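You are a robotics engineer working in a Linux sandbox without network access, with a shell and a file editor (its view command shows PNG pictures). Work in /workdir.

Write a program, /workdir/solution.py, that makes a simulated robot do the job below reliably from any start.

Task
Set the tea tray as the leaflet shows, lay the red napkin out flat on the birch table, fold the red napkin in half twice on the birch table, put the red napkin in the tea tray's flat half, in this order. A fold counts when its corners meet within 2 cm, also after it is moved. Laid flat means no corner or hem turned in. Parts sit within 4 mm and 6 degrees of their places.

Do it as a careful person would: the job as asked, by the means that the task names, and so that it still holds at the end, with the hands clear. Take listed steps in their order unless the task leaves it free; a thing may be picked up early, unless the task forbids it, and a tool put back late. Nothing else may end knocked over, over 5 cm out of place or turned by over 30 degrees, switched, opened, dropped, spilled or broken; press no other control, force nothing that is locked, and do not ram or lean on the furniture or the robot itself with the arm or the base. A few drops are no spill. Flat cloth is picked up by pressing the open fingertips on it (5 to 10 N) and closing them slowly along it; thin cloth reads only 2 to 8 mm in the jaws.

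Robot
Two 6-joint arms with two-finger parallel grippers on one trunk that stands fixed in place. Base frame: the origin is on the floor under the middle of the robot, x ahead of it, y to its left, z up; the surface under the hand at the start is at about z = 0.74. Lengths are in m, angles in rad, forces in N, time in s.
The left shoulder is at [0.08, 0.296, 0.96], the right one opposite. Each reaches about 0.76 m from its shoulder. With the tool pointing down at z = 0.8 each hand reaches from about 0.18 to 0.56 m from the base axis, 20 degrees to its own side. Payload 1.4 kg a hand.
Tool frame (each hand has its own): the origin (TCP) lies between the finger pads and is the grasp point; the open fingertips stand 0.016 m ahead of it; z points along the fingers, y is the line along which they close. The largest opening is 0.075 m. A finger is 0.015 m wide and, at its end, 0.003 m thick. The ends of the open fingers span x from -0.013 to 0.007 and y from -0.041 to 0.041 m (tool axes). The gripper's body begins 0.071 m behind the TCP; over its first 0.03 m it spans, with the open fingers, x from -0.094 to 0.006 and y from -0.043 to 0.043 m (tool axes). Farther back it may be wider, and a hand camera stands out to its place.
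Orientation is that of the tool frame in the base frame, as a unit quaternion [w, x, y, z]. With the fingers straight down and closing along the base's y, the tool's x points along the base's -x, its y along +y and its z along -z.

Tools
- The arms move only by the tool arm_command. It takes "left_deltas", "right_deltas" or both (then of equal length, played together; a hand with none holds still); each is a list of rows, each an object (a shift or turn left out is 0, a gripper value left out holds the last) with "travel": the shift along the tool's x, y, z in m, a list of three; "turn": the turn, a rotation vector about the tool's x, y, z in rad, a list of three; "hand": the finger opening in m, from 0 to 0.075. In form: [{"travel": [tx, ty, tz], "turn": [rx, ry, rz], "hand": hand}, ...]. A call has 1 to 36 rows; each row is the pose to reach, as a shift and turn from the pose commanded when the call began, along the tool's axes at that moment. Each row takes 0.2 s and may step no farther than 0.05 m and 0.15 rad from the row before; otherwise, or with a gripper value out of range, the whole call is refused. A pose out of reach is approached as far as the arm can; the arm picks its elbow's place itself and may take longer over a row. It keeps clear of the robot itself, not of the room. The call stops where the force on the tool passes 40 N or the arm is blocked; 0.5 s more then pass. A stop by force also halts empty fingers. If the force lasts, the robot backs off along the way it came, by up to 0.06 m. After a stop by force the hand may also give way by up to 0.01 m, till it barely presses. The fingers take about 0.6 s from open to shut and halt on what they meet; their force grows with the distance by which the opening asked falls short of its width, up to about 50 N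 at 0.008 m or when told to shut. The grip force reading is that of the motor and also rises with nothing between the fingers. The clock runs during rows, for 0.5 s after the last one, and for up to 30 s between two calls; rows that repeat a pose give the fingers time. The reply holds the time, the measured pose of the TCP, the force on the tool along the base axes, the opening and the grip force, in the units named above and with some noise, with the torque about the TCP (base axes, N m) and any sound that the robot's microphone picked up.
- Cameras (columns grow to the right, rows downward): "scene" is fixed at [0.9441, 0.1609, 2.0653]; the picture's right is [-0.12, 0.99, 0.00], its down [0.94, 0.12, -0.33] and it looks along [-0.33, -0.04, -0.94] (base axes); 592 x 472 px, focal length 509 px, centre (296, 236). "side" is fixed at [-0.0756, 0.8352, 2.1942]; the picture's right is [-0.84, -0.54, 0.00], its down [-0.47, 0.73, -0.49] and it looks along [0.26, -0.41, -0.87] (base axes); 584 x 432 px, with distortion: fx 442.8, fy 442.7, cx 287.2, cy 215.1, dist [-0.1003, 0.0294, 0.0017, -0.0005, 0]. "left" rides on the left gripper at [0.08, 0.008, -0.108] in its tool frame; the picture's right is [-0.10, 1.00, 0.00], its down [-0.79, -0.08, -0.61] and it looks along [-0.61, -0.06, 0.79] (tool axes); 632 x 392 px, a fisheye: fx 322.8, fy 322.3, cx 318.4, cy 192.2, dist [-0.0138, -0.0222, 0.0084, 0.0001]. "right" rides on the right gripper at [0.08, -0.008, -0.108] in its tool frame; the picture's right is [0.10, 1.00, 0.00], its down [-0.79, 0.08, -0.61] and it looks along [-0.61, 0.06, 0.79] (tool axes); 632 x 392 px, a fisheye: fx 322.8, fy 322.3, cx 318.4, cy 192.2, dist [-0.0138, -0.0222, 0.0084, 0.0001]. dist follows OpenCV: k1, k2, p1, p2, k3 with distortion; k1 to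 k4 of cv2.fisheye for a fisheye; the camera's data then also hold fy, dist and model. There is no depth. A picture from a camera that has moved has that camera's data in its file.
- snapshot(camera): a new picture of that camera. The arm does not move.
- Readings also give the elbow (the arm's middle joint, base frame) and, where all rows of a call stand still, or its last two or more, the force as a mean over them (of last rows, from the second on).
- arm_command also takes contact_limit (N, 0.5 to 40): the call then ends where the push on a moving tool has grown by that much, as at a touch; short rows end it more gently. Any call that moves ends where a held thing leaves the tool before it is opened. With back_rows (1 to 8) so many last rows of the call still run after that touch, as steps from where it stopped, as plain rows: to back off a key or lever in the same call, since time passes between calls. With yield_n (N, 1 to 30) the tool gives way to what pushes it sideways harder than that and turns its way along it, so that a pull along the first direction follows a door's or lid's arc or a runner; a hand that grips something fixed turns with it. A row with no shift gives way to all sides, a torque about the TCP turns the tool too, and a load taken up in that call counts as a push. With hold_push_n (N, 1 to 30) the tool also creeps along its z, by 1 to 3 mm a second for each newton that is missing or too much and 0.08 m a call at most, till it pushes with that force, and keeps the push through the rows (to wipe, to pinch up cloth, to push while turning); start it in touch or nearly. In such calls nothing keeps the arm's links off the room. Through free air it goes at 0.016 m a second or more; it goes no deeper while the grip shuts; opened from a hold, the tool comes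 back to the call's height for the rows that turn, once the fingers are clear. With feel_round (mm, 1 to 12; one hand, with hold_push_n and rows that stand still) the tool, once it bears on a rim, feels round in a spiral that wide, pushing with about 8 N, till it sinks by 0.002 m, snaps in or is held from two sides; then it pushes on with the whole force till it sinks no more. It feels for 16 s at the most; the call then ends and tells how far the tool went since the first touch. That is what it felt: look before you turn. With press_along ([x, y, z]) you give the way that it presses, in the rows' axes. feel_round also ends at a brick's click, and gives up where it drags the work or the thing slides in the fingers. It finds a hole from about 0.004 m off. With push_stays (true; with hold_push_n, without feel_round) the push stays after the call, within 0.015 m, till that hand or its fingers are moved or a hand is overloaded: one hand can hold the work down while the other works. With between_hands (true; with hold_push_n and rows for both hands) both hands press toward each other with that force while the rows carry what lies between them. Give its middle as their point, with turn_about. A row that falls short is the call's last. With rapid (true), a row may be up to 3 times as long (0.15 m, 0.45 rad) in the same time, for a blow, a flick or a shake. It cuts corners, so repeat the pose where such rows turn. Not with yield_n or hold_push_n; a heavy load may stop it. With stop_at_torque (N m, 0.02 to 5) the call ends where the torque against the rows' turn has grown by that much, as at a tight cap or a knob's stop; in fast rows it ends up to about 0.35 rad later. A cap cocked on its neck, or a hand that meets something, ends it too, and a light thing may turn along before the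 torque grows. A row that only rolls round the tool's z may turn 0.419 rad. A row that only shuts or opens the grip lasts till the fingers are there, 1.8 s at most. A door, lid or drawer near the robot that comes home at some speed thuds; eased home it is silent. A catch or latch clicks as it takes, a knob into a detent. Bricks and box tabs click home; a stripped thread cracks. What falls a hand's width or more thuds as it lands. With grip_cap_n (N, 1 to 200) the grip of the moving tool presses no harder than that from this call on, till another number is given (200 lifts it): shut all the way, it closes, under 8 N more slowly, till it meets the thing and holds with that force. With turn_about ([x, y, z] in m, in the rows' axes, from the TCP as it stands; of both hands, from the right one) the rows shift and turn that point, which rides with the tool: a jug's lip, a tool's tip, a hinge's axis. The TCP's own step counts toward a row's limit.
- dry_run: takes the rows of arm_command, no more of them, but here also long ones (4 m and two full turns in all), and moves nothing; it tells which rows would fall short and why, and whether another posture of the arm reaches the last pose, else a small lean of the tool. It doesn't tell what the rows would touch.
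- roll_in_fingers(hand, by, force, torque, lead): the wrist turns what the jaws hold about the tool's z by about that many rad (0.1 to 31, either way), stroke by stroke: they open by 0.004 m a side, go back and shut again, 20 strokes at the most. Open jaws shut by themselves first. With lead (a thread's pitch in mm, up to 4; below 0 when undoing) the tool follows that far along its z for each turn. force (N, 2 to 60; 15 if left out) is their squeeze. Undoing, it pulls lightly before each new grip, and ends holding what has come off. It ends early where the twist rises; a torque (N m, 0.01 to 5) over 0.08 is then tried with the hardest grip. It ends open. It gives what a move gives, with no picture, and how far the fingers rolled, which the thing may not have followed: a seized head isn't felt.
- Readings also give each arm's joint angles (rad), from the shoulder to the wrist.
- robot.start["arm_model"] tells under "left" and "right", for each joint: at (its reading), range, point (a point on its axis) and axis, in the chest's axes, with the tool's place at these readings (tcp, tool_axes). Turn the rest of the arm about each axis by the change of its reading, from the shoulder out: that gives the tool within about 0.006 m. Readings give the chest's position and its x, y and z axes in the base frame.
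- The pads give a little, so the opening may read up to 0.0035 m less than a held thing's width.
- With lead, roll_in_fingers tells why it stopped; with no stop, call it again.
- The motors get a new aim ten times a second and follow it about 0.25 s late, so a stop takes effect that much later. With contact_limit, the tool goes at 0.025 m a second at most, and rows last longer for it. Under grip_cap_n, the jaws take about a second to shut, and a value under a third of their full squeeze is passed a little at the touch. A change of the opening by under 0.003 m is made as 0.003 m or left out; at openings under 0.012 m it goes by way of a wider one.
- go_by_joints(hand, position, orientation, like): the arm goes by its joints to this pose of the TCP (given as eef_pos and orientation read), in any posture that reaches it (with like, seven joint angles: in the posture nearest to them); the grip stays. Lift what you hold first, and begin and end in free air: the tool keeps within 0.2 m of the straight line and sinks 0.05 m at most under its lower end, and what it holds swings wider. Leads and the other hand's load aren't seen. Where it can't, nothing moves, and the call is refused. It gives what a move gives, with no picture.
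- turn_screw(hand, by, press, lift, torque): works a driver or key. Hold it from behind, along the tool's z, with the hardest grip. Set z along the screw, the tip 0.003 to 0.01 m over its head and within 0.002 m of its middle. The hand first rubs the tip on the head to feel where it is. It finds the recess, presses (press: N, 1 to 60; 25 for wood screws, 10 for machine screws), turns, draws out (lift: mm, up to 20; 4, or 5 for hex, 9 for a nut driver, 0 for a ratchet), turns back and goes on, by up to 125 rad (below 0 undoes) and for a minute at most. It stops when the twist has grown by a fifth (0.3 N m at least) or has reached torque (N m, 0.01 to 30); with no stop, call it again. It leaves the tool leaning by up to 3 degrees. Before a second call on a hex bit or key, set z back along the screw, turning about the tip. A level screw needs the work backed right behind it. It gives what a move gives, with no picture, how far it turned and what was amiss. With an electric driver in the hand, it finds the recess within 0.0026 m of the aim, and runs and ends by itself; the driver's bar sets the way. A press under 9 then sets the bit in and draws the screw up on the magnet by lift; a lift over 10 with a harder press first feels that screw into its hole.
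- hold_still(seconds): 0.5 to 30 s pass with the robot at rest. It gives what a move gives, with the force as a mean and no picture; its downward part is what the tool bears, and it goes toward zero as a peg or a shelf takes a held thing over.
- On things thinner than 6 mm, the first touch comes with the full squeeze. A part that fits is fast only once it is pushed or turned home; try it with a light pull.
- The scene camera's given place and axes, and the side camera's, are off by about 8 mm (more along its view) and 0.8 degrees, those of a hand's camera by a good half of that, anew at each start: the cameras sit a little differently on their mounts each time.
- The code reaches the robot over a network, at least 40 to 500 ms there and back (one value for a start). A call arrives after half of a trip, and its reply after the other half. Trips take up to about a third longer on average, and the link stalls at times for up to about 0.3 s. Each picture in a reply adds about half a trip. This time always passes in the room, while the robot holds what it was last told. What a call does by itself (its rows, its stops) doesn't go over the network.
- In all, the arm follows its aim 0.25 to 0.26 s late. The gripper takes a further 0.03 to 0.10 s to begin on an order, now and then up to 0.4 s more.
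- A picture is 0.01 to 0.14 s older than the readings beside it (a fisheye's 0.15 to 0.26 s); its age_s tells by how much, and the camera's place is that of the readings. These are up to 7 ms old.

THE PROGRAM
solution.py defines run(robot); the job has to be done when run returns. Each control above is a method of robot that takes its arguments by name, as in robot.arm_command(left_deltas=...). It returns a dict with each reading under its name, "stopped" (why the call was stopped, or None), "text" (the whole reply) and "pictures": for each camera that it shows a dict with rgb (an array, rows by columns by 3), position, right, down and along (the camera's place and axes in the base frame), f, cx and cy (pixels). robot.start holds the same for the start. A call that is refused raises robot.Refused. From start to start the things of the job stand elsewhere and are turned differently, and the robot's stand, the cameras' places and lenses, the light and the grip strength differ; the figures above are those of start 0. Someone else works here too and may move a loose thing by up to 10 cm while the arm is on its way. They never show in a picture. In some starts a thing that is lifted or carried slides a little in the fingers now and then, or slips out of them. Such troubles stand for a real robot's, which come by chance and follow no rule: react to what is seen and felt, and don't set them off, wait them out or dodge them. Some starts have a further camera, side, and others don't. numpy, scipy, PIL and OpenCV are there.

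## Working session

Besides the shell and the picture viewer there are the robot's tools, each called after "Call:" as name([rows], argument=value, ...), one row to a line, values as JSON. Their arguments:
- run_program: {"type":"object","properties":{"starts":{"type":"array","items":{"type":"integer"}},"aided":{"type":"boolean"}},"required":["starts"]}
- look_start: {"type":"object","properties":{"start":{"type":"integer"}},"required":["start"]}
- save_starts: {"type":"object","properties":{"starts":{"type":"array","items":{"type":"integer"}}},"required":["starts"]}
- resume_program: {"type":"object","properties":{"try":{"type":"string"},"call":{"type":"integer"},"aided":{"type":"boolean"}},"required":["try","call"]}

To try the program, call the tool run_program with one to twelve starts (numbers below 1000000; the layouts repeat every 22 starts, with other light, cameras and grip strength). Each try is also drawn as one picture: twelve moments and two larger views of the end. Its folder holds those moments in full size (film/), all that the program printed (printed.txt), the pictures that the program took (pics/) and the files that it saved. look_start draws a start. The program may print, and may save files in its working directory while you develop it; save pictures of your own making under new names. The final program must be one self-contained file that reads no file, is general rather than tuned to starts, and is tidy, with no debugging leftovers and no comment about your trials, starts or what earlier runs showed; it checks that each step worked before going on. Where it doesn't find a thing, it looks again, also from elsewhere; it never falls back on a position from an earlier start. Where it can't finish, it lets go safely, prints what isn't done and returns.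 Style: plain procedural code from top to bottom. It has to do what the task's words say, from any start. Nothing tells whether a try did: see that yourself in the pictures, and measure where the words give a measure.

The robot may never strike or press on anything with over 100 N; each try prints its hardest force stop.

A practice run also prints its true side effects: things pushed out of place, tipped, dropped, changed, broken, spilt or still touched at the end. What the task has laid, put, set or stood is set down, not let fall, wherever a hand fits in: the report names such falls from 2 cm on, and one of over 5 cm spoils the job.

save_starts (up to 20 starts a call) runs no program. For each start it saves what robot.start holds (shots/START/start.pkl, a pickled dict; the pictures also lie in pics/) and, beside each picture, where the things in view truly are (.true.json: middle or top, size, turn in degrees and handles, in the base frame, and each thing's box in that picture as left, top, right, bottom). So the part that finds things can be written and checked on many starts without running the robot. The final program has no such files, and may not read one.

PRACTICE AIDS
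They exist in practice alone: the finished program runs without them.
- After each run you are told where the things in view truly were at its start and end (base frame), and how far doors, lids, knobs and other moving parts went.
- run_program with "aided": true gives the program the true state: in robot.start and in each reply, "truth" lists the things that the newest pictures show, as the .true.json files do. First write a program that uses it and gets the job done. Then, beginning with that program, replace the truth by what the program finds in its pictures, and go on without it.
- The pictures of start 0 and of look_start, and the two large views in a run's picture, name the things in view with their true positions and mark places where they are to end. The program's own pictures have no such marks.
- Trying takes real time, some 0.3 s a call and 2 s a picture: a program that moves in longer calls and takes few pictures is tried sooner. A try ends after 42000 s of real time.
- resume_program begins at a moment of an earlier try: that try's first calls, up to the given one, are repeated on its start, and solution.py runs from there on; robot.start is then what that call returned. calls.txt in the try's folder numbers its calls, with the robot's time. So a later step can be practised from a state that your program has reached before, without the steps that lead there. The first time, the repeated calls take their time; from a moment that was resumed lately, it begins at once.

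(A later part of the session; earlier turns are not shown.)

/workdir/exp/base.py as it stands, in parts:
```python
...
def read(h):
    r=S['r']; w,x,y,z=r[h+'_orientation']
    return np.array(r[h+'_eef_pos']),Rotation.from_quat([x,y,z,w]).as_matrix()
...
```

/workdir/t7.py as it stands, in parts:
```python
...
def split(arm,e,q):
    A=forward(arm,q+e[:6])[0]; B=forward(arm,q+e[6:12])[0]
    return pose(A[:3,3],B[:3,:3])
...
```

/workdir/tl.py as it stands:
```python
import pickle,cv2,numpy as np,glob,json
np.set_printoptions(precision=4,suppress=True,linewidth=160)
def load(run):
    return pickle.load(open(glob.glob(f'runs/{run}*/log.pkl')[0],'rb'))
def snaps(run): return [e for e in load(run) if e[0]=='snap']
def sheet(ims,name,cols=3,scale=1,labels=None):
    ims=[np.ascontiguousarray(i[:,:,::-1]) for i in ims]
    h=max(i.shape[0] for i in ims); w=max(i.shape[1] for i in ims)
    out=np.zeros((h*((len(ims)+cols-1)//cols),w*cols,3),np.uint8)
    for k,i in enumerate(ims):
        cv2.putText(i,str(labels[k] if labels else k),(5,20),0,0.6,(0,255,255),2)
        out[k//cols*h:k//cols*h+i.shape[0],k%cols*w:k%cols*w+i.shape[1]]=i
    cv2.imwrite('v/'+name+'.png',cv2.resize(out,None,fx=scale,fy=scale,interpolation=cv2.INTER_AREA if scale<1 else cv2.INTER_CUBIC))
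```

```bash
cd /workdir; cat src/f_hands.py; cat t191.py; ls runs | tail -15
```

```text
# ---------------------------------------------------------------- planning moves with cloth

PINCH = 0.055                              # the opening from which a pleat is taken up
STROKE = 0.004                             # the opening with which cloth is stroked
STIFFNESS = np.array([340, 350, 350, 35, 18, 12])       # of the joints, in N m per rad
GIVE = 0.00015                             # of the links, in m per N


def fingertips(spot, azimuth, lean, level=0.0):
    """The tool's pose when its fingertips are `level` over a spot of the table."""
    axes = tool(azimuth, lean)
    return pose((spot[0], spot[1], TABLE_Z + level) - axes @ (np.clip(0.04 * lean, -0.006, 0.007), 0, TIP), axes)


TURNS, LEANS = (values.ravel() * DEG for values in np.meshgrid(np.arange(0, 360, 15), np.r_[-40:41:10, 48]))
SLIDING = 2 * np.maximum(np.abs(LEANS) - 12 * DEG, 0) ** 2       # the fault of fingers that slide as they press
BODY_POINTS = np.vstack([HAND_POINTS[HAND_POINTS[:, 2] < -0.02], box_corners((-0.094,), (-0.017, 0.017), (-0.062,)),
                         box_corners((-0.08, -0.005), (-0.035, 0.035), (-0.2,))])
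# Balls (x, y, z, radius) that hold a hand and its camera.
HAND_BALLS = np.vstack([(-0.003, 0, 0.002, 0.016), (-0.012, 0, -0.025, 0.025), (-0.028, 0, -0.052, 0.033),
                        np.c_[box_corners((-0.022, -0.066), (-0.018, 0.018), (-0.095,)), [0.032] * 4],
                        (-0.044, 0, -0.13, 0.045), (0.025, 0, -0.12, 0.015),
                        (0.05, 0, -0.12, 0.015), (0.088, 0, -0.118, 0.025)])


def arm_balls(w, hand, frames):
    """Balls that hold an arm from its elbow on, its wrist's motor last, for many tool poses: middles and radii."""
    arm = w["arms"][hand]
    swing, lift, elbow, bend = solve_joints(arm, frames).T[:4, :, None]
    out, pitch = np.c_[toward(arm["signs"][0] * swing[:, 0]), 0 * swing], bend + lift + elbow - np.pi / 2
    wrist = at_each(frames, arm["wrist"][None])[:, 0]
    knuckle = wrist - arm["link"] * (np.cos(pitch) * out - np.sin(pitch) * UP)
    motor = knuckle + (wrist - knuckle) / 3 + 0.06 * (np.sin(pitch) * out + np.cos(pitch) * UP)
    elbow = (arm["base"] + arm["shoulder"][0] * out + arm["shoulder"][2] * UP
             + arm["upper"] * (np.sin(lift) * out + np.cos(lift) * UP))
    links = np.concatenate([np.linspace(elbow, knuckle, 6, axis=1), np.linspace(wrist, knuckle, 2, False, axis=1)], 1)
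    return (np.concatenate([links, at_each(frames, HAND_BALLS[:, :3]), motor[:, None]], 1),
            np.r_[[0.048] * 8, HAND_BALLS[:, 3], 0.032])


def apart_marks(w, frames):
    """Marks for how far the arms keep apart, with each of the left one's tool poses and each of the right one's."""
    (left, radii), (right, _) = (arm_balls(w, hand, np.array(frames[hand])) for hand in HANDS)
    gaps = cdist(left.reshape(-1, 3), right.reshape(-1, 3)).reshape(len(left), len(radii), len(right), len(radii))
    gaps -= radii + radii[:, None, None]
    return np.minimum(gaps[:, :-1, :, :-1].min((1, 3)) / 0.025 - 0.7, gaps.min((1, 3)) / 0.004)


def pose_marks(w, hand, frames):
    """Marks for tool poses: 1 where the arm is well within its range and clear of things, below 0 where it isn't."""
    points = at_each(frames, BODY_POINTS)
    x, y, z = np.moveaxis(apply(inverse(on_table(w["places"]["table"])), points), -1, 0)
    leaflet, bench = np.max([-x, -0.18 - y, z - 0.28], 0).min(-1), np.maximum(y + TABLE[1] + 0.08, z - 0.2).min(-1)
    tray = np.abs(apply(inverse(on_table(w["places"]["tray"])), points)) - (*TRAY, TRAY_RIM + 0.003)
    gaps = np.min([clearance(w, points), tray.max(-1).min(-1), plate_clearance(points), leaflet, bench], 0)
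    return np.minimum(np.minimum(joint_room(w, hand, frames) / 0.12, gaps / 0.012), 1)


TIP_POSES = np.array([fingertips((0, 0), turn + np.pi / 2, lean, -TABLE_Z) for turn, lean in zip(TURNS, LEANS)])


def tool_choices(w, hand, spot, closing=0.0, level=0.0, roll=(0, 0, 0), which=slice(None)):
    """Poses with the fingertips on a spot, for each lean and each turn from a closing direction; and their marks."""
    frames = pose(np.r_[spot, TABLE_Z + level], rot(roll) @ rot(closing * UP)) @ TIP_POSES[which]
    return frames, pose_marks(w, hand, frames) - 0.3 * LEANS[which] ** 2


def stances(w, spots, closings, faults, level=0.0, roll=(0, 0, 0)):
    """The likeliest of each hand's tool choices, given their faults: indices, poses, and a mark for each pair.

    A hand with no spot stays where it is.
    """
    indices, frames, marks = {}, {}, {}
    for hand in HANDS:
        indices[hand], frames[hand], marks[hand] = np.zeros(1, int), aim(w, hand)[None], np.ones(1)
        if hand in spots:
            which = np.flatnonzero(faults[hand] < 1)
            poses, worth = tool_choices(w, hand, spots[hand], closings[hand], level, roll, which)
            best = np.argsort(faults[hand][which] - worth)[:max(1, min(40, np.sum(worth > 0)))]
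            indices[hand], frames[hand], marks[hand] = which[best], poses[best], worth[best]
    return indices, frames, np.minimum(np.minimum.outer(marks["left"], marks["right"]), apart_marks(w, frames))


def reaching(w, hand, targets, enough=1):
    """Poses in the air, with the fingers pointed farther outward where the arm needs that; and their marks."""
    tips, pitches = at_each(targets, TIP * UP[None]), np.arange(0, 80, 5) * DEG
    turns = pitches[:, None] * unit(np.cross(tips - w["arms"][hand]["base"], UP))
    poses = np.repeat(targets[:, None], len(pitches), 1)
    poses[..., :3, 3] -= tips
    poses[..., :3, :] = (Rotation.from_rotvec(turns.reshape(-1, 3)).as_matrix().reshape(turns.shape + (3,))
                         @ poses[..., :3, :])
    poses[..., :3, 3] += tips
    marks = pose_marks(w, hand, poses.reshape(-1, 4, 4)).reshape(poses.shape[:2])
    best = np.arange(len(targets)), (np.minimum(marks, enough) - 0.5 * pitches).argmax(1)
    return poses[best], marks[best]


def routes_of(w, starts, ends, turn, trail, steps):
    """Poses that take the hands from `starts` to `ends`, turning round each other by `turn`.

    A step is the share of the way, a shift along `trail` and a rise.
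    """
    first, last = (np.mean([frame[:3, 3] for frame in frames.values()], 0) for frames in (starts, ends))
    return {hand: [starts[hand], *reaching(w, hand, np.array([
        pose(first + share * (last - first) + np.r_[ahead * trail, up], rot(share * turn * UP))
        @ between(pose(-first) @ starts[hand], inverse(pose(last, rot(turn * UP))) @ ends[hand], share)
        for share, ahead, up in steps]))[0]] for hand in starts}


def route_mark(w, routes):
    """A mark for moving one or both hands through their lists of poses."""
    count = max(map(len, routes.values()))
    apart_mark = np.diag(apart_marks(w, {hand: routes.get(hand, [aim(w, hand)] * count) for hand in HANDS})).min()
    return min(apart_mark, *(pose_marks(w, hand, np.array(route)).min() for hand, route in routes.items()))


def with_risk(mark):
    """A mark, lowered further where it leaves little room for corrections."""
    return mark - 2 * np.maximum(0.35 - mark, 0)


def plan_carry(w, spots, closings, choices, strictness, level=0.008, dislikes=0.0):
    """The best way to take cloth at `spots` (one per hand) and bring it to one of `choices`.

    A choice is its worth, the hands' spots and closing directions at the end, the cloth's turn, the direction in
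    which it trails, the rotation vector by which the fingers are then tilted, and the steps of the route.
    `strictness` weighs the left and the right hand's keeping to their closing directions, not twisting the cloth,
    and not swinging it in its own plane; `dislikes` are further faults of the tool choices that take it. Returns a
    mark and the routes.
    """
    askew = {hand: weight * wrapped(TURNS, np.pi) ** 2 + SLIDING + dislikes for hand, weight in zip(HANDS, strictness)}
    twisted = (strictness[2] * wrapped(TURNS - TURNS[:, None]) ** 2
               + strictness[3] * ((LEANS - LEANS[:, None]) * np.cos(TURNS)) ** 2)
    taken, firsts, taking = stances(w, spots, closings, askew)
    pairs = np.argwhere(taking > 0)
    best = (-np.inf, None)
    for worth, ends, directions, turn, trail, tilt, steps in sorted(choices, key=lambda choice: -choice[0]):
        if not len(pairs) or worth + taking.max() <= best[0]:
            break
        faults = {hand: (hand in spots) * (askew[hand][:, None] + twisted)[taken[hand]] for hand in HANDS}
        laid, lasts, laying = stances(w, ends, directions, {hand: faults[hand].min(0) for hand in ends}, level, tilt)
        if worth + laying.max() <= best[0] or laying.max() <= 0:
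            continue
        _, ahead, up = max(map(tuple, steps))
        left, right = (reaching(w, hand, pose(np.r_[ahead * trail, up]) @ lasts[hand])[1] + 9 * (hand not in spots)
                       for hand in HANDS)
        laying = np.minimum(laying, np.minimum.outer(left, right))
        left, right = (faults[hand][:, laid[hand]][pairs[:, side]] for side, hand in enumerate(HANDS))
        worths = worth - (left[:, :, None] + right[:, None]) / 2
        hopes = worths + with_risk(np.minimum(taking[taking > 0][:, None, None], np.where(laying > 0, laying, -np.inf)))
        for _ in range(5):
            pair, *last = where = np.unravel_index(hopes.argmax(), hopes.shape)
            if hopes[where] <= best[0]:
                break
            routes = routes_of(w, *({hand: frames[hand][picks[HANDS.index(hand)]] for hand in spots}
                                    for frames, picks in ((firsts, pairs[pair]), (lasts, last))), turn, trail, steps)
            mark = route_mark(w, routes)
            found = min(hopes[where], worths[where] + with_risk(mark))
            if mark > 0 and found > best[0]:
                best = (found, routes)
            alike = [np.cos(turns[:, None] - turns) > 0.7 for hand in HANDS
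                     for turns in (TURNS[taken[hand]], TURNS[laid[hand]])]
            hopes[np.ix_(alike[0][pairs[pair, 0], pairs[:, 0]] & alike[2][pairs[pair, 1], pairs[:, 1]],
                         alike[1][last[0]], alike[3][last[1]])] = -np.inf
    return best


def plan_slide(w, paths, closings=None):
    """The best routes for sliding fingertips through lists of spots on the table, and a mark for them.

    `closings` gives the direction in which the fingers are to close at each spot.
    """
    count, frames, marks = max(map(len, paths.values())), {}, {}
    faults = SLIDING / 2 + 0.1 * LEANS ** 2 + bool(closings) * wrapped(TURNS, np.pi) ** 2
    for hand in HANDS:
        frames[hand], marks[hand] = np.tile(aim(w, hand), (count, 1, 1, 1)), np.ones(1)
        if hand in paths:
            poses, worths = zip(*(tool_choices(w, hand, *stop) for stop in zip(paths[hand], closings or [0] * count)))
            worth = np.min(worths, 0)
            worth = np.where(worth > -0.1, 0.1 * worth + np.minimum(worth, 0.5) - faults, -np.inf)
            best = np.argsort(-worth)[:60]
            frames[hand], marks[hand] = np.array(poses)[:, best], worth[best]
    gaps = np.min([apart_marks(w, {hand: frames[hand][stop] for hand in HANDS}) for stop in range(count)], 0)
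    pairs = np.minimum(np.where(gaps > 0, gaps, -np.inf), np.minimum.outer(*marks.values()))
    pairs += 0.01 * np.add.outer(*marks.values()) - 0.05 * np.maximum(2 - gaps, 0)
    picks = dict(zip(HANDS, np.unravel_index(pairs.argmax(), pairs.shape)))
    return pairs.max(), {hand: list(frames[hand][:, picks[hand]]) for hand in paths}


def go_high(w, targets, width, level=TRAVEL_Z):
    """Take hands to their poses by the high route, one by one where they might meet. True if they are there."""
    for way in ((1, 0, 0), (0, 1, 0.5), (1, 1, 1), None):
        routes = {hand: high_route(w, hand, target, level) for hand, target in targets.items()}
        turns = [list(routes)]
        if len(routes) > 1:
            marks = np.minimum(apart_marks(w, {hand: [aim(w, hand)] + routes[hand] for hand in HANDS}), 2)
            orders = [np.diag(marks), np.r_[marks[:, 0], marks[-1]], np.r_[marks[0], marks[:, -1]]]
            turns = [turns, [["left"], ["right"]], [["right"], ["left"]]][np.argmax([order.mean() for order in orders])]
        if all([move_hands(w, {hand: routes[hand] for hand in turn}, grips={hand: width for hand in turn}, rest=1)
                for turn in turns]):
            return True
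        for hand in targets if way else ():
            outward = np.multiply(way, (1, np.sign(w["arms"][hand]["base"][1]), 1))
            move(w, hand, shifted(aim(w, hand), 0.04 * outward), speed=0.08)
    return False


# ---------------------------------------------------------------- handling cloth

def settle(w, hands=HANDS):
    come_to_rest(w)
    w["commanded"].update({hand: read_pose(w, hand) for hand in hands})


def tip_of(frame):
    return apply(frame, UP * TIP)


def has_cloth(w, hand):
    return 0.0009 < opening(w, hand) < 0.02


def cloth_shift(w, view, red, spot):
    """How far the cloth round a spot lies from where a map has it, as a picture shows it; also how well that fits."""
    xs, ys = map_axes(w)
    row, column = int((spot[0] - xs[0]) / CELL), int((spot[1] - ys[0]) / CELL)
    seen = np.pad(red_map(w, view), 100)[row + 60:row + 141, column + 60:column + 141]
    known = np.pad(red, 100)[row + 35:row + 166, column + 35:column + 166]
    fits = cv2.matchTemplate(known, seen, cv2.TM_CCORR) / max(1, np.abs(seen).sum())
    shifts = -grid((25 * CELL, CELL), (25 * CELL, CELL))
    best = np.argmax(fits.ravel() - np.linalg.norm(shifts, axis=1))
    return shifts[best], fits.ravel()[best]


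def poised(w, hand, target):
    """A pose in the air over one on the cloth."""
    return reaching(w, hand, shifted(target, 0.06 * UP)[None], 0.2)[0][0]


def hover(w, targets, red, width, smooth=False):
    """Bring the fingertips over their poses on the cloth. Returns the poses as corrected by a look, or None if the
    cloth isn't as the map has it. A `smooth` napkin's outline tells each hand exactly where it is."""
    if not go_high(w, {hand: poised(w, hand, target) for hand, target in targets.items()}, width):
        return None
    come_to_rest(w)
    if smooth and has_moved(w, red):
        return None
    targets, hems = dict(targets), hems_of(napkin_outline(w, red))
    for hand, target in targets.items():
        view = look(w, hand, *[hems] * smooth)
        shift, fits = cloth_shift(w, view, red, tip_of(target))
        print("  cloth shift", hand, np.round(shift * 1000), round(float(fits), 2))  #DBG
        if fits < 0.7:
            return None
        targets[hand] = target if smooth else shifted(target, np.r_[shift, 0])
    for level in (0.025, 0.011)[:1 + smooth]:
        move_hands(w, {hand: [shifted(target, level * UP)] for hand, target in targets.items()}, 0.04)
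        settle(w, targets)
        if max(apart(hand_pose(w, hand), shifted(target, level * UP))[0] for hand, target in targets.items()) > 0.025:
            return None
    return targets


def has_moved(w, red):
    """Whether the napkin now shows where a map has none of it."""
    fresh = (red_map(w, take(w, w["fixed"][0])) > 0) & (cv2.dilate(red, np.ones((7, 7), np.uint8)) < 0)
    print("  fresh red", fresh.sum() * CELL ** 2 * 1e4)  #DBG
    return fresh.sum() * CELL ** 2 > 0.0008


def pressing(w, hand, frame, force):
    """The pose to ask for so that fingertips that touch the table in a pose press straight down on it."""
    arm = w["arms"][hand]
    q = solve_joints(arm, frame)
    heights = np.array([tip_of(forward(arm, q + step)[0])[2] for step in 1e-4 * np.eye(7, 6)])
    bent = forward(arm, q - force * (heights[:6] - heights[6]) / 1e-4 / STIFFNESS)[0]
    return shifted(bent @ inverse(forward(arm, q)[0]) @ frame, -GIVE * force * UP)


def press(w, targets, force):
    """Press fingertips on the cloth, from just over it, both alike. Returns the poses in which they touch it."""
    touching, aims = dict(targets), dict(targets)
    print("  above", {hand[0]: np.round((tip_of(hand_pose(w, hand)) - tip_of(targets[hand])) * 1000, 1) for hand in targets})  #DBG
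    for push in np.multiply(force, (0.5, 0.8, 1.1)):
        move_hands(w, {hand: [pressing(w, hand, frame, push)] for hand, frame in aims.items()}, 0.03, rest=2)
        for hand, frame in touching.items():
            now, tip = hand_pose(w, hand), tip_of(aims[hand])
            off = tip_of(now) - tip_of(frame)
            rise, levelling = (off[2] + GIVE * push) * UP, rot(0.7 * now[2, 1] * np.cross(UP, now[:3, 1]))
            touching[hand] = shifted(frame, rise)
            aims[hand] = pose(tip + rise - off * (0.7, 0.7, 0), levelling) @ shifted(aims[hand], -tip)
        print("  press", {hand[0]: (np.round((tip_of(hand_pose(w, hand)) - tip_of(targets[hand])) * 1000, 1), w["reading"][hand + "_ft_force"][2], round(float(np.arcsin(hand_pose(w, hand)[2, 1]) / DEG), 1)) for hand in targets})  #DBG
    return touching


def pinch(w, targets, force, eased=False):
    """Press open fingertips on the cloth and close them slowly along it. If `eased`, they shut only once they are off
    the table, so that no second pleat springs up beside them. Returns each hand's pressing pose and opening."""
    touching = press(w, targets, force)
    pressed = {hand: (aim(w, hand), opening(w, hand)) for hand in targets}
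    lifted = {hand: [shifted(frame, (0.003 + 0.001 * eased) * UP)] for hand, frame in touching.items()}
    widths = [{hand: share * width for hand, (_, width) in pressed.items()}
              for share in np.r_[np.linspace(1, 0, 8)[1:], 0]]
    while len(widths) > 3 * eased:
        play(w, {hand: [frame] for hand, (frame, _) in pressed.items()}, widths.pop(0), grip_cap_n=200)
    move_hands(w, lifted, 0.05, rest=2 * eased)
    for grips in widths:
        play(w, lifted, grips)
    print("  pinch", {hand[0]: (opening(w, hand), np.round((tip_of(hand_pose(w, hand)) - tip_of(touching[hand])) * 1000, 1)) for hand in touching})  #DBG
    return pressed


def unpinch(w, pressed):
    """Let pleats go by opening the fingers while they press on them, which spreads them out again."""
    pressed = {hand: pressed[hand] for hand in pressed if has_cloth(w, hand)}
    if pressed:
        shares = np.r_[0, np.linspace(0, 1, 8)]
        move_hands(w, {hand: [frame] for hand, (frame, _) in pressed.items()}, 0.03)
        play(w, {hand: [frame] * len(shares) for hand, (frame, _) in pressed.items()},
             {hand: shares * width for hand, (_, width) in pressed.items()})
        move_hands(w, {hand: [shifted(hand_pose(w, hand), 0.008 * UP)] for hand in pressed}, 0.05)


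def withdraw(w, hands, width=0.02):
    """Open the fingers a little and draw them back from the cloth."""
    play(w, {hand: [aim(w, hand)] * 2 for hand in hands}, {hand: max(width, opening(w, hand)) for hand in hands})
    routes = {}
    for hand in hands:
        ways = unit(np.linspace(-aim(w, hand)[:3, 2], UP + (0.4, 0, 0), 6))
        frames = near_poses(aim(w, hand), 0.05 * ways)
        routes[hand] = [frames[np.argmax(np.minimum(pose_marks(w, hand, frames), 0.5) - 0.02 * np.arange(6))]]
    move_hands(w, routes, speed=0.06)
    settle(w, hands)


def let_down(w, hands):
    """Let go of a crease: the finger on the side where the cloth trails stays, the other one moves away over the table
    as far as there is room."""
    paths, widths = {}, {}
    for hand in hands:
        closing = aim(w, hand)[:3, 1]
        away = np.r_[-np.sign(closing[:2] @ w["trail"]) * closing[:2], abs(closing[2])]
        for wide in (0.04, 0.03, 0.022, 0.015):
            widths[hand] = np.linspace(0, wide, 6)[1:]
            paths[hand] = [shifted(aim(w, hand), width / 2 * away) for width in widths[hand]]
            points = apply(paths[hand][-1], hand_points(wide + 0.02))
            if clearance(w, points[points[:, 2] > TABLE_Z]) > 0:
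                break
    print("  let down", [width[-1] for width in widths.values()])  #DBG
    for row in range(5):
        play(w, {hand: [paths[hand][row]] for hand in hands}, {hand: widths[hand][row] for hand in hands})


def take_cloth(w, red, routes, force, width=PINCH, smooth=False, eased=False):
    """Pinch the cloth where the routes begin. True if each hand holds it; else it is left lying."""
    targets = hover(w, {hand: route[0] for hand, route in routes.items()}, red, width, smooth)
    if targets is None:
        return False
    pressed = pinch(w, targets, force, eased)
    if holding(w, routes):
        return True
    unpinch(w, pressed)
    withdraw(w, list(routes))
    return False


def slide(w, red, options, closings=None):
    """Press fingertips on the cloth and slide it along the table. Of the `options`, each a list of spots per hand,
    an early one that is well within reach is taken. With `closings` the fingers are open. True if it was done."""
    plans = [plan_slide(w, paths, closings) for paths in options]
    mark, routes = plans[np.argmax([plan[0] - 0.03 * rank for rank, plan in enumerate(plans)])]
    print("  slide", round(mark, 2), describe(routes), {h[0]: np.round(table_coords(w, [apply(p, UP * TIP)[:2] for p in r]), 2).tolist() for h, r in routes.items()})  #DBG
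    width = OPEN if closings else STROKE
    targets = mark > -np.inf and hover(w, {hand: route[0] for hand, route in routes.items()}, red, width)
    if not targets or not move_hands(w, {hand: [shifted(targets[hand], 0.006 * UP)] for hand in routes}, 0.04):
        return False
    for hand, route in routes.items():
        lagging = route[:-1] + [shifted(route[-1], 0.01 * unit(route[-1][:3, 3] - route[-2][:3, 3]))]
        routes[hand] = [shifted(step, (aim(w, hand) - route[0])[:3, 3]) for step in lagging]
    length = sum(max(apart(*route[leg:leg + 2])[0] for route in routes.values()) for leg in range(len(lagging) - 1))
    paths = rows_along(routes, max(0.04, length / 5))
    done = play(w, {hand: routes[hand][:1] * 7 + path[:29] for hand, path in paths.items()},
                hold_push_n=4 if closings else 3)
    withdraw(w, list(routes), width)
    return done


def span(w, where):
    return np.subtract(*(apply(where(w, hand), UP * TIP) for hand in HANDS))


def pull_taut(w, routes, lag):
    """Part the hands till the cloth holds them back by `lag`; returns the routes, kept that far apart."""
    settle(w)
    for _ in range(7):
        step = 0.007 * unit(span(w, aim))
        move_hands(w, {hand: [shifted(aim(w, hand), side * step)] for hand, side in zip(HANDS, (1, -1))}, 0.05, rest=3)
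        if np.linalg.norm(span(w, aim)) - np.linalg.norm(span(w, hand_pose)) > lag or not holding(w, HANDS):
            break
    planned = np.subtract(*(apply(routes[hand][-1], UP * TIP) for hand in HANDS))
    step = (unit(planned) * np.linalg.norm(span(w, aim)) - planned) / 2
    print("  taut", _, np.round(np.linalg.norm([span(w, aim), span(w, hand_pose), planned], axis=1) * 1000))  #DBG
    return {hand: [shifted(frame, side * step) for frame in routes[hand]] for hand, side in zip(HANDS, (1, -1))}


def holding(w, hands):
    return all(has_cloth(w, hand) for hand in hands)


def carry(w, routes, speed, lag=0):
    """Follow routes with the cloth, pulling it taut at their highest step. True if it was held all the way.

    If it slips from one hand, the other still lays it down.
    """
    levels = [round(min(tip_of(frame)[2] for frame in step), 2) for step in zip(*routes.values())]
    top = len(levels) - int(np.argmax(levels[::-1]))
    done = move_hands(w, {hand: route[1:top] for hand, route in routes.items()}, speed, rest=2)
    routes = {hand: route[top:] for hand, route in routes.items()}
    if lag and holding(w, routes):
        routes = pull_taut(w, routes, lag)
    shot(w, "hang", list(routes))  #DBG
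    for _ in range(3):
        if move_hands(w, routes, 0.8 * speed, rest=2):
            return done and holding(w, routes)
        done, routes = False, {hand: route[-1:] for hand, route in routes.items()}
    return False
# t191.py RUN_startK cols scale [from to]: top views of the scene pictures of a final-build try
import sys,glob,json,cv2,numpy as np
from tl import sheet
ims=[];L=[]
for run in sys.argv[1].split(','):
    d='runs/'+run; T={int(l.split()[0]):l.split()[1] for l in open(d+'/calls.txt')}
    cam=json.load(open(d+'/pics/000_scene.json'))
    fs=sorted(glob.glob(d+'/pics/*_scene.png'),key=lambda f:int(f.split('/')[-1].split('_')[0]))[2:]
    if len(sys.argv)>4: fs=fs[int(sys.argv[4]):int(sys.argv[5]) if len(sys.argv)>5 else None]
    X,Y=np.meshgrid(np.arange(.78,.22,-.0014),np.arange(.15,-.45,-.0014),indexing='ij')
    for f in fs:
        c=int(f.split('/')[-1].split('_')[0]); last=f==fs[-1] and len(sys.argv)<6
        P=np.dstack([X,Y+.4*last,X*0+.745])-cam['position']; z=P@cam['along']
        u,v=cam['cx']+cam['f']*(P@cam['right'])/z,cam['cy']+cam['f']*(P@cam['down'])/z
        im=cv2.remap(cv2.imread(f)[:,:,::-1],np.float32(u),np.float32(v),cv2.INTER_CUBIC)
        ims.append(np.uint8(np.clip(255*(im/np.percentile(im,99))**1.4,0,255))); L.append(f'{run[-3:]} {c} {T.get(c)}')
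sheet(ims,'a',int(sys.argv[2]),float(sys.argv[3]),L)
149_start533
149_start534
149_start536
150_start537
150_start538
150_start539
150_start540
150_start541
150_start542
150_start543
150_start544
150_start545
150_start546
150_start547
150_start548
```

```bash
cd /workdir; ls runs/150_start545/pics/*_scene.png | wc -l; python3 t191.py 150_start545 9 0.45
```

```text
33
```

View /workdir/v/a.png

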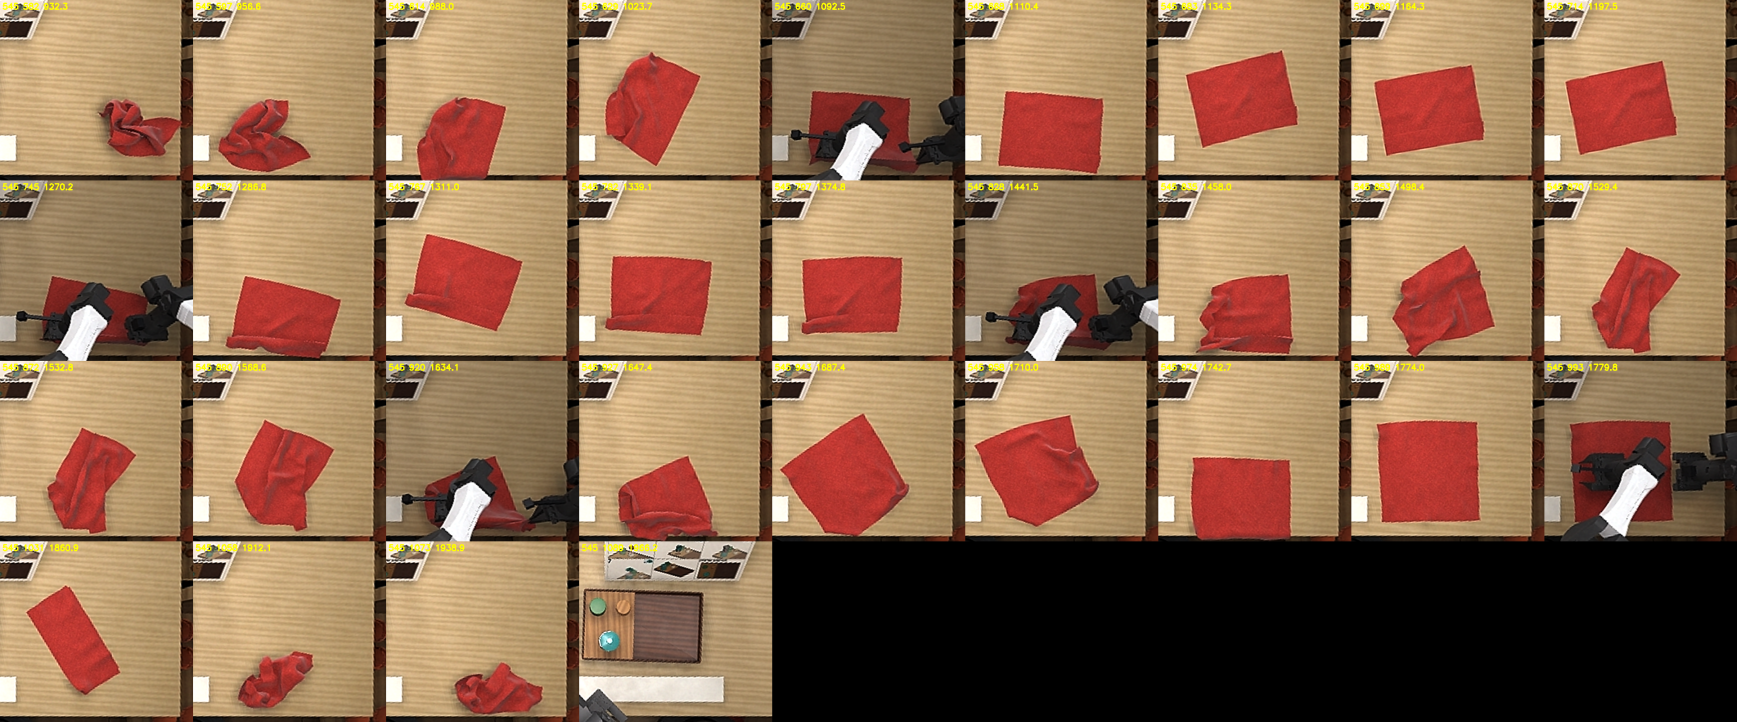

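```bash
cd /workdir; grep -n "def tell" -A14 src/*.py | head -30; for d in runs/14[4-9]_start*; do n=${d##*start}; if grep -q "to tray" $d/printed.txt; then echo "== $d layout $((n%22))"; grep -E "fold2|to tray|^ *(TELL|TRUE)? *tray" $d/printed.txt | cut -c1-170 | tail -4; fi; done 2>/dev/null | head -220
```

```text
(no output)
```

```bash
cd /workdir; grep -n "tell" *.py src/* | head; ls runs/149_start533; tail -30 runs/149_start533/printed.txt | cut -c1-200; cat build.py | head -50
```

```text
final_v1.py:624:    """Refine the place of the table, board or tray in one picture; also tells how well it fits."""
final_v1.py:950:    """Refine a part's pose; also tells how well it fits (0 to 1)."""
final_v1.py:1145:    """Look for a tray that has been moved; also tells how well the place found fits."""
final_v1.py:1983:    cloth isn't as the map has it. A `smooth` napkin's outline tells each hand exactly where it is."""
lib.py:625:    """Refine the place of the table, board or tray in one picture; also tells how well it fits."""
lib.py:953:    """Refine a part's pose; also tells how well it fits (0 to 1)."""
lib.py:1153:    """Look for a tray that has been moved; also tells how well the place found fits."""
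lib.py:2001:    cloth isn't as the map has it. A `smooth` napkin's outline tells each hand exactly where it is."""
lib.py:2880:            tell(w, "fold1", outline)  #DBG
lib.py:2895:        tell(w, "fold2", outline)  #DBG
calls.txt
dbg.txt
film
film.png
log00.pkl
log01.pkl
log02.pkl
log03.pkl
log04.pkl
pics
printed.txt
solution.py
states.pkl
w_flat0.pkl
w_flat1.pkl
w_flat2.pkl
w_flat3.pkl
w_flat4.pkl
w_flat5.pkl
w_fold1_582.pkl
w_fold2_659.pkl
w_tray_704.pkl
#!/usr/bin/env python3
import sys,glob
final='--final' in sys.argv; extra=[a for a in sys.argv[1:] if not a.startswith('--')]
s=''.join(open(f).read() for f in sorted(glob.glob('src/*.py')))
if final: s=''.join(l for l in s.splitlines(True) if not l.rstrip().endswith('#DBG')).rstrip()+'\n'
else:
    open('lib.py','w').write(s+'\ndef run(robot): pass\n'*('def run(' not in s)+open('src_dev.py').read())
    s+=''.join(open(f).read() for f in extra)+open('src_dev.py').read()
compile(s,'solution.py','exec')
if '--lib' not in sys.argv: open('solution.py','w').write(s)
```

```bash
cd /workdir; grep -n "def tell" -A14 src_dev.py; tail -25 runs/149_start533/dbg.txt | cut -c1-220
```

```text
45:def tell(w,tag,o):
46-    c=four_corners(o); shot(w,tag,w['fixed'][:1]); print(tag.upper(),gaps(w),np.round(np.linalg.norm(sides_of(c),axis=1)*1000),round(np.abs(beyond(c,o)).max()*1000),round(area_of(o)/SIDE**2,3)); checkpoint(w,tag+'_%d'%(len(w['robot'].log)-1))
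47-_run=run
48-def run(robot):
49-    out=sys.stdout; sys.stdout=open('dbg.txt','w',buffering=1); robot=Logged(robot)
50-    try: _run(robot)
51-    except Exception: traceback.print_exc(file=sys.stdout); print('CRASH',traceback.format_exc()[-300:],file=out)
52-    finally:
53-        part=np.cumsum([len(e[2].get('pictures') or {}) for e in robot.log])//40
54-        for k in range(part[-1]+1): pickle.dump([e for e,p in zip(robot.log,part) if p==k],open(f'log{k:02d}.pkl','wb'))
55-        pickle.dump(robot.states,open('states.pkl','wb')); sys.stdout=out
  let down [np.float64(0.04), np.float64(0.04)]
SHOT 659 fold2 t 966 open 0.27 top 24 sides [5, 22, 10, 13] diag [23, 13] z [1, 6, 3, 1] w [749, 749]
FOLD2 10:5 20:23 21:22 30:13 31:13 32:10 [171. 152. 155. 152.] 6 0.255
CHECKPOINT fold2_659 call 659 t 965.7
  tray [-0.0004 -0.0006  0.0045] 0.8395522388059702
  look 663 [  0.79 292.     0.9   60.  ] [-0.7  0.6 -1.8  4.5 -3.5  1.7  0.2  0.1  5.3 -0.4 -0.5]
    seated? [0.5 0.4 0.2] 3.9 0.78 ([0.664, 0.341, 0.791], 0)
    seated? [-0.2  0.3 -1.9] 3.9 0.83 ([0.557, 0.383, 0.835], 0)
  look 667 [  0.78 283.     0.54  28.  ] [-1.  -0.1  0.1  0.6 -0.4  2.5 -0.1  0.1  1.  -0.4  0.3]
    seated? [ 2.3  0.2 -1.5] 0.1 0.88 ([0.663, 0.42, 0.775], 0)
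  to tray -0.82 {'l': [(-153, 20), (-119, 26)]}
  fresh red 0.0
  look 675 [ 0.67  8.    0.56 56.  ] [ 6.1 -1.3 -3.7  0.7 -1.7 -4.5 -0.4  0.  -0.5  0.   0. ]
  cloth shift left [-2. -0.] 0.99
  above {'l': array([ 1.7, -2.1, 11.5])}
  press {'l': (array([2.6, 1.7, 2.6]), 7.2, -0.3)}
  press {'l': (array([1.7, 1.2, 2.9]), 3.9, -0.2)}
  press {'l': (array([1.3, 0.7, 2.3]), 6.9, -0.2)}
  pinch {'l': (0.0119, array([1.7, 2.5, 2.2]))}
SHOT 694 taken t 1017 open 0.26 top 22 sides [7, 23, 8, 13] diag [21, 17] z [1, 6, 3, 1] w [119, 749]
SHOT 696 hang t 1022 open 0.2 top 96 sides [14, 19, 13, 14] diag [25, 16] z [1, 7, 11, 2] w [116, 749]
SHOT 698 laid t 1027 open 0.25 top 36 sides [14, 22, 8, 11] diag [18, 20] z [6, 11, 8, 6] w [116, 749]
SHOT 704 tray t 1038 open 0.25 top 35 sides [13, 22, 8, 13] diag [20, 20] z [6, 11, 8, 6] w [746, 749]
TRAY 10:13 20:19 21:22 30:12 31:19 32:8 [165. 173. 146. 154.] 7 0.263
CHECKPOINT tray_704 call 704 t 1037.8
```

```bash
cd /workdir; cat > t192.py <<'E'
import glob,re
rows=[]
for d in sorted(glob.glob('runs/14[1-9]_start*')):
    try: L=open(d+'/dbg.txt').read().splitlines()
    except: continue
    n=int(d.split('start')[1].split('_')[0])
    g=lambda l:max(map(int,re.findall(r'\d\d:(\d+)',l)))
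    f2=[l for l in L if l.startswith('FOLD2')]; tr=[l for l in L if l.startswith('TRAY')]; tt=[l for l in L if 'to tray' in l]
    if f2 and tr:
        i=L.index(tt[0]); p=[l for l in L[i:] if 'pinch' in l]
        rows.append((n%22,d[5:],g(f2[-1]),[g(l) for l in tr],tt[0][10:],p[0][14:21] if p else ''))
for r in sorted(rows): print(*r)
E
python3 t192.py
```

```text
0 141_start396 15 [16] 0.29 {'l': [(53, 10), (49, 42)]} (0.0018
0 145_start462 16 [15] 0.31 {'l': [(47, 10), (49, 37)]} (0.003,
0 149_start528 18 [19] 0.24 {'l': [(51, 10), (49, 37)]} (0.0022
1 144_start441 7 [14] -1.23 {'l': [(34, 30), (30, 40)]} (0.0022
1 145_start463 10 [15] 0.0 {'l': [(15, 30), (16, 40)]} (0.0017
1 148_start507 8 [9] 0.03 {'l': [(76, 20), (61, 26)]} (0.0032
1 149_start529 9 [12] -0.29 {'l': [(75, 20), (77, 27)]} (0.0033
2 141_start398 24 [21] 0.33 {'l': [(48, 10), (47, 36)]} (0.0036
2 144_start442 10 [13] 0.33 {'l': [(45, 10), (48, 36)]} (0.0022
2 145_start464 10 [8] 0.33 {'l': [(47, 10), (47, 36)]} (0.0031
2 149_start530 14 [15] 0.31 {'l': [(54, 10), (47, 37)]} (0.0026
3 141_start399 19 [18] 0.33 {'l': [(-135, 10), (-121, 30)]} (0.003,
3 144_start443 9 [26] 0.33 {'l': [(-139, 10), (-121, 30)]} (0.0026
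3 145_start465 19 [18] 0.33 {'l': [(-126, 10), (-120, 30)]} (0.0025
3 149_start531 15 [15] 0.31 {'l': [(48, 10), (45, 37)]} (0.0028
4 141_start400 7 [13] -0.07 {'l': [(16, 30), (15, 48)]} (0.0034
4 145_start466 19 [45] -0.22 {'l': [(16, 30), (15, 48)]} (0.0018
4 149_start532 14 [13] -0.65 {'l': [(-153, 20), (-118, 31)]} (0.0021
5 141_start401 8 [14] -0.01 {'l': [(80, 20), (61, 31)]} (0.003,
5 145_start467 7 [22] -0.35 {'l': [(22, 30), (15, 45)]} (0.002,
5 149_start533 23 [22] -0.82 {'l': [(-153, 20), (-119, 26)]} (0.0119
6 141_start402 8 [11] -0.06 {'l': [(32, 30), (28, 42)]} (0.0025
6 145_start468 10 [8] 0.02 {'l': [(33, 20), (28, 42)]} (0.0021
6 146_start490 23 [21] -0.06 {'l': [(36, 30), (28, 42)]} (0.0032
6 149_start534 5 [8] 0.03 {'l': [(68, 10), (60, 32)]} (0.0027
7 143_start425 14 [21] -0.06 {'l': [(-75, 30), (-122, 39)]} (0.0027
7 144_start447 27 [23] -0.56 {'l': [(78, 30), (55, 46)]} (0.0031
8 141_start404 9 [12] -0.77 {'l': [(30, 30), (29, 48)]} (0.0022
8 147_start492 25 [25] -1.23 {'l': [(18, 30), (29, 48)]} (0.0011
8 149_start536 7 [7] -0.2 {'l': [(64, 20), (60, 38)]} (0.0032
9 141_start405 12 [14] 0.33 {'l': [(48, 10), (44, 36)]} (0.0026
9 145_start471 15 [14] 0.33 {'l': [(47, 10), (45, 36)]} (0.0031
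10 141_start406 11 [8] 0.31 {'l': [(46, 10), (45, 37)]} (0.0034
10 148_start516 9 [12] 0.31 {'l': [(54, 10), (45, 37)]} (0.0022
11 142_start429 15 [15] -0.29 {'l': [(18, 30), (7, 40)]} (0.0034
11 148_start495 9 [23] 0.0 {'l': [(16, 30), (7, 40)]} (0.0022
11 149_start517 11 [20] -0.95 {'l': [(-151, 20), (-110, 29)]} (0.0035
12 142_start408 7 [6] 0.31 {'l': [(42, 10), (43, 37)]} (0.0026
12 146_start474 9 [12] 0.29 {'l': [(45, 10), (44, 42)]} (0.0019
13 142_start409 18 [21] -0.0 {'l': [(28, 20), (30, 46)]} (0.0028
13 144_start453 13 [13] 0.0 {'l': [(26, 20), (29, 42)]} (0.002,
13 148_start497 13 [24] -0.51 {'l': [(26, 30), (29, 42)]} (0.0038
13 149_start519 27 [30] 0.09 {'l': [(51, 10), (46, 42)]} (0.002,
14 142_start410 10 [8] 0.31 {'l': [(48, 10), (47, 37)]} (0.0025
14 146_start476 11 [11] 0.31 {'l': [(51, 10), (45, 37)]} (0.0025
15 142_start411 27 [16] 0.28 {'l': [(50, 10), (46, 41)]} (0.0023
15 144_start455 28 [28] 0.28 {'l': [(48, 10), (46, 41)]} (0.0018
15 146_start477 13 [12] 0.28 {'l': [(46, 10), (46, 41)]} (0.0022
16 142_start412 12 [8] 0.29 {'l': [(45, 10), (43, 42)]} (0.0034
16 146_start478 14 [10] 0.29 {'l': [(49, 10), (43, 42)]} (0.0025
17 142_start413 5 [8] 0.31 {'l': [(51, 10), (43, 37)]} (0.0018
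17 148_start501 10 [18] 0.31 {'l': [(51, 10), (43, 37)]} (0.0043
17 149_start523 17 [15] 0.31 {'l': [(53, 10), (43, 37)]} (0.0025
18 142_start414 3 [8] 0.33 {'l': [(-130, 10), (-120, 30)]} (0.0022
18 146_start480 25 [21] 0.33 {'l': [(-136, 10), (-120, 30)]} (0.0028
18 149_start524 23 [17] 0.31 {'l': [(50, 10), (45, 37)]} (0.0023
19 144_start459 11 [14] 0.28 {'l': [(47, 10), (46, 41)]} (0.0023
19 148_start503 8 [13] 0.2 {'l': [(50, 10), (62, 32)]} (0.0018
20 144_start460 22 [17] 0.28 {'l': [(47, 10), (43, 41)]} (0.0036
20 146_start482 12 [11] 0.28 {'l': [(43, 10), (43, 41)]} (0.0029
21 142_start417 14 [7] 0.28 {'l': [(45, 10), (46, 41)]} (0.0019
21 148_start505 9 [10] 0.17 {'l': [(54, 10), (45, 37)]} (0.0022
```

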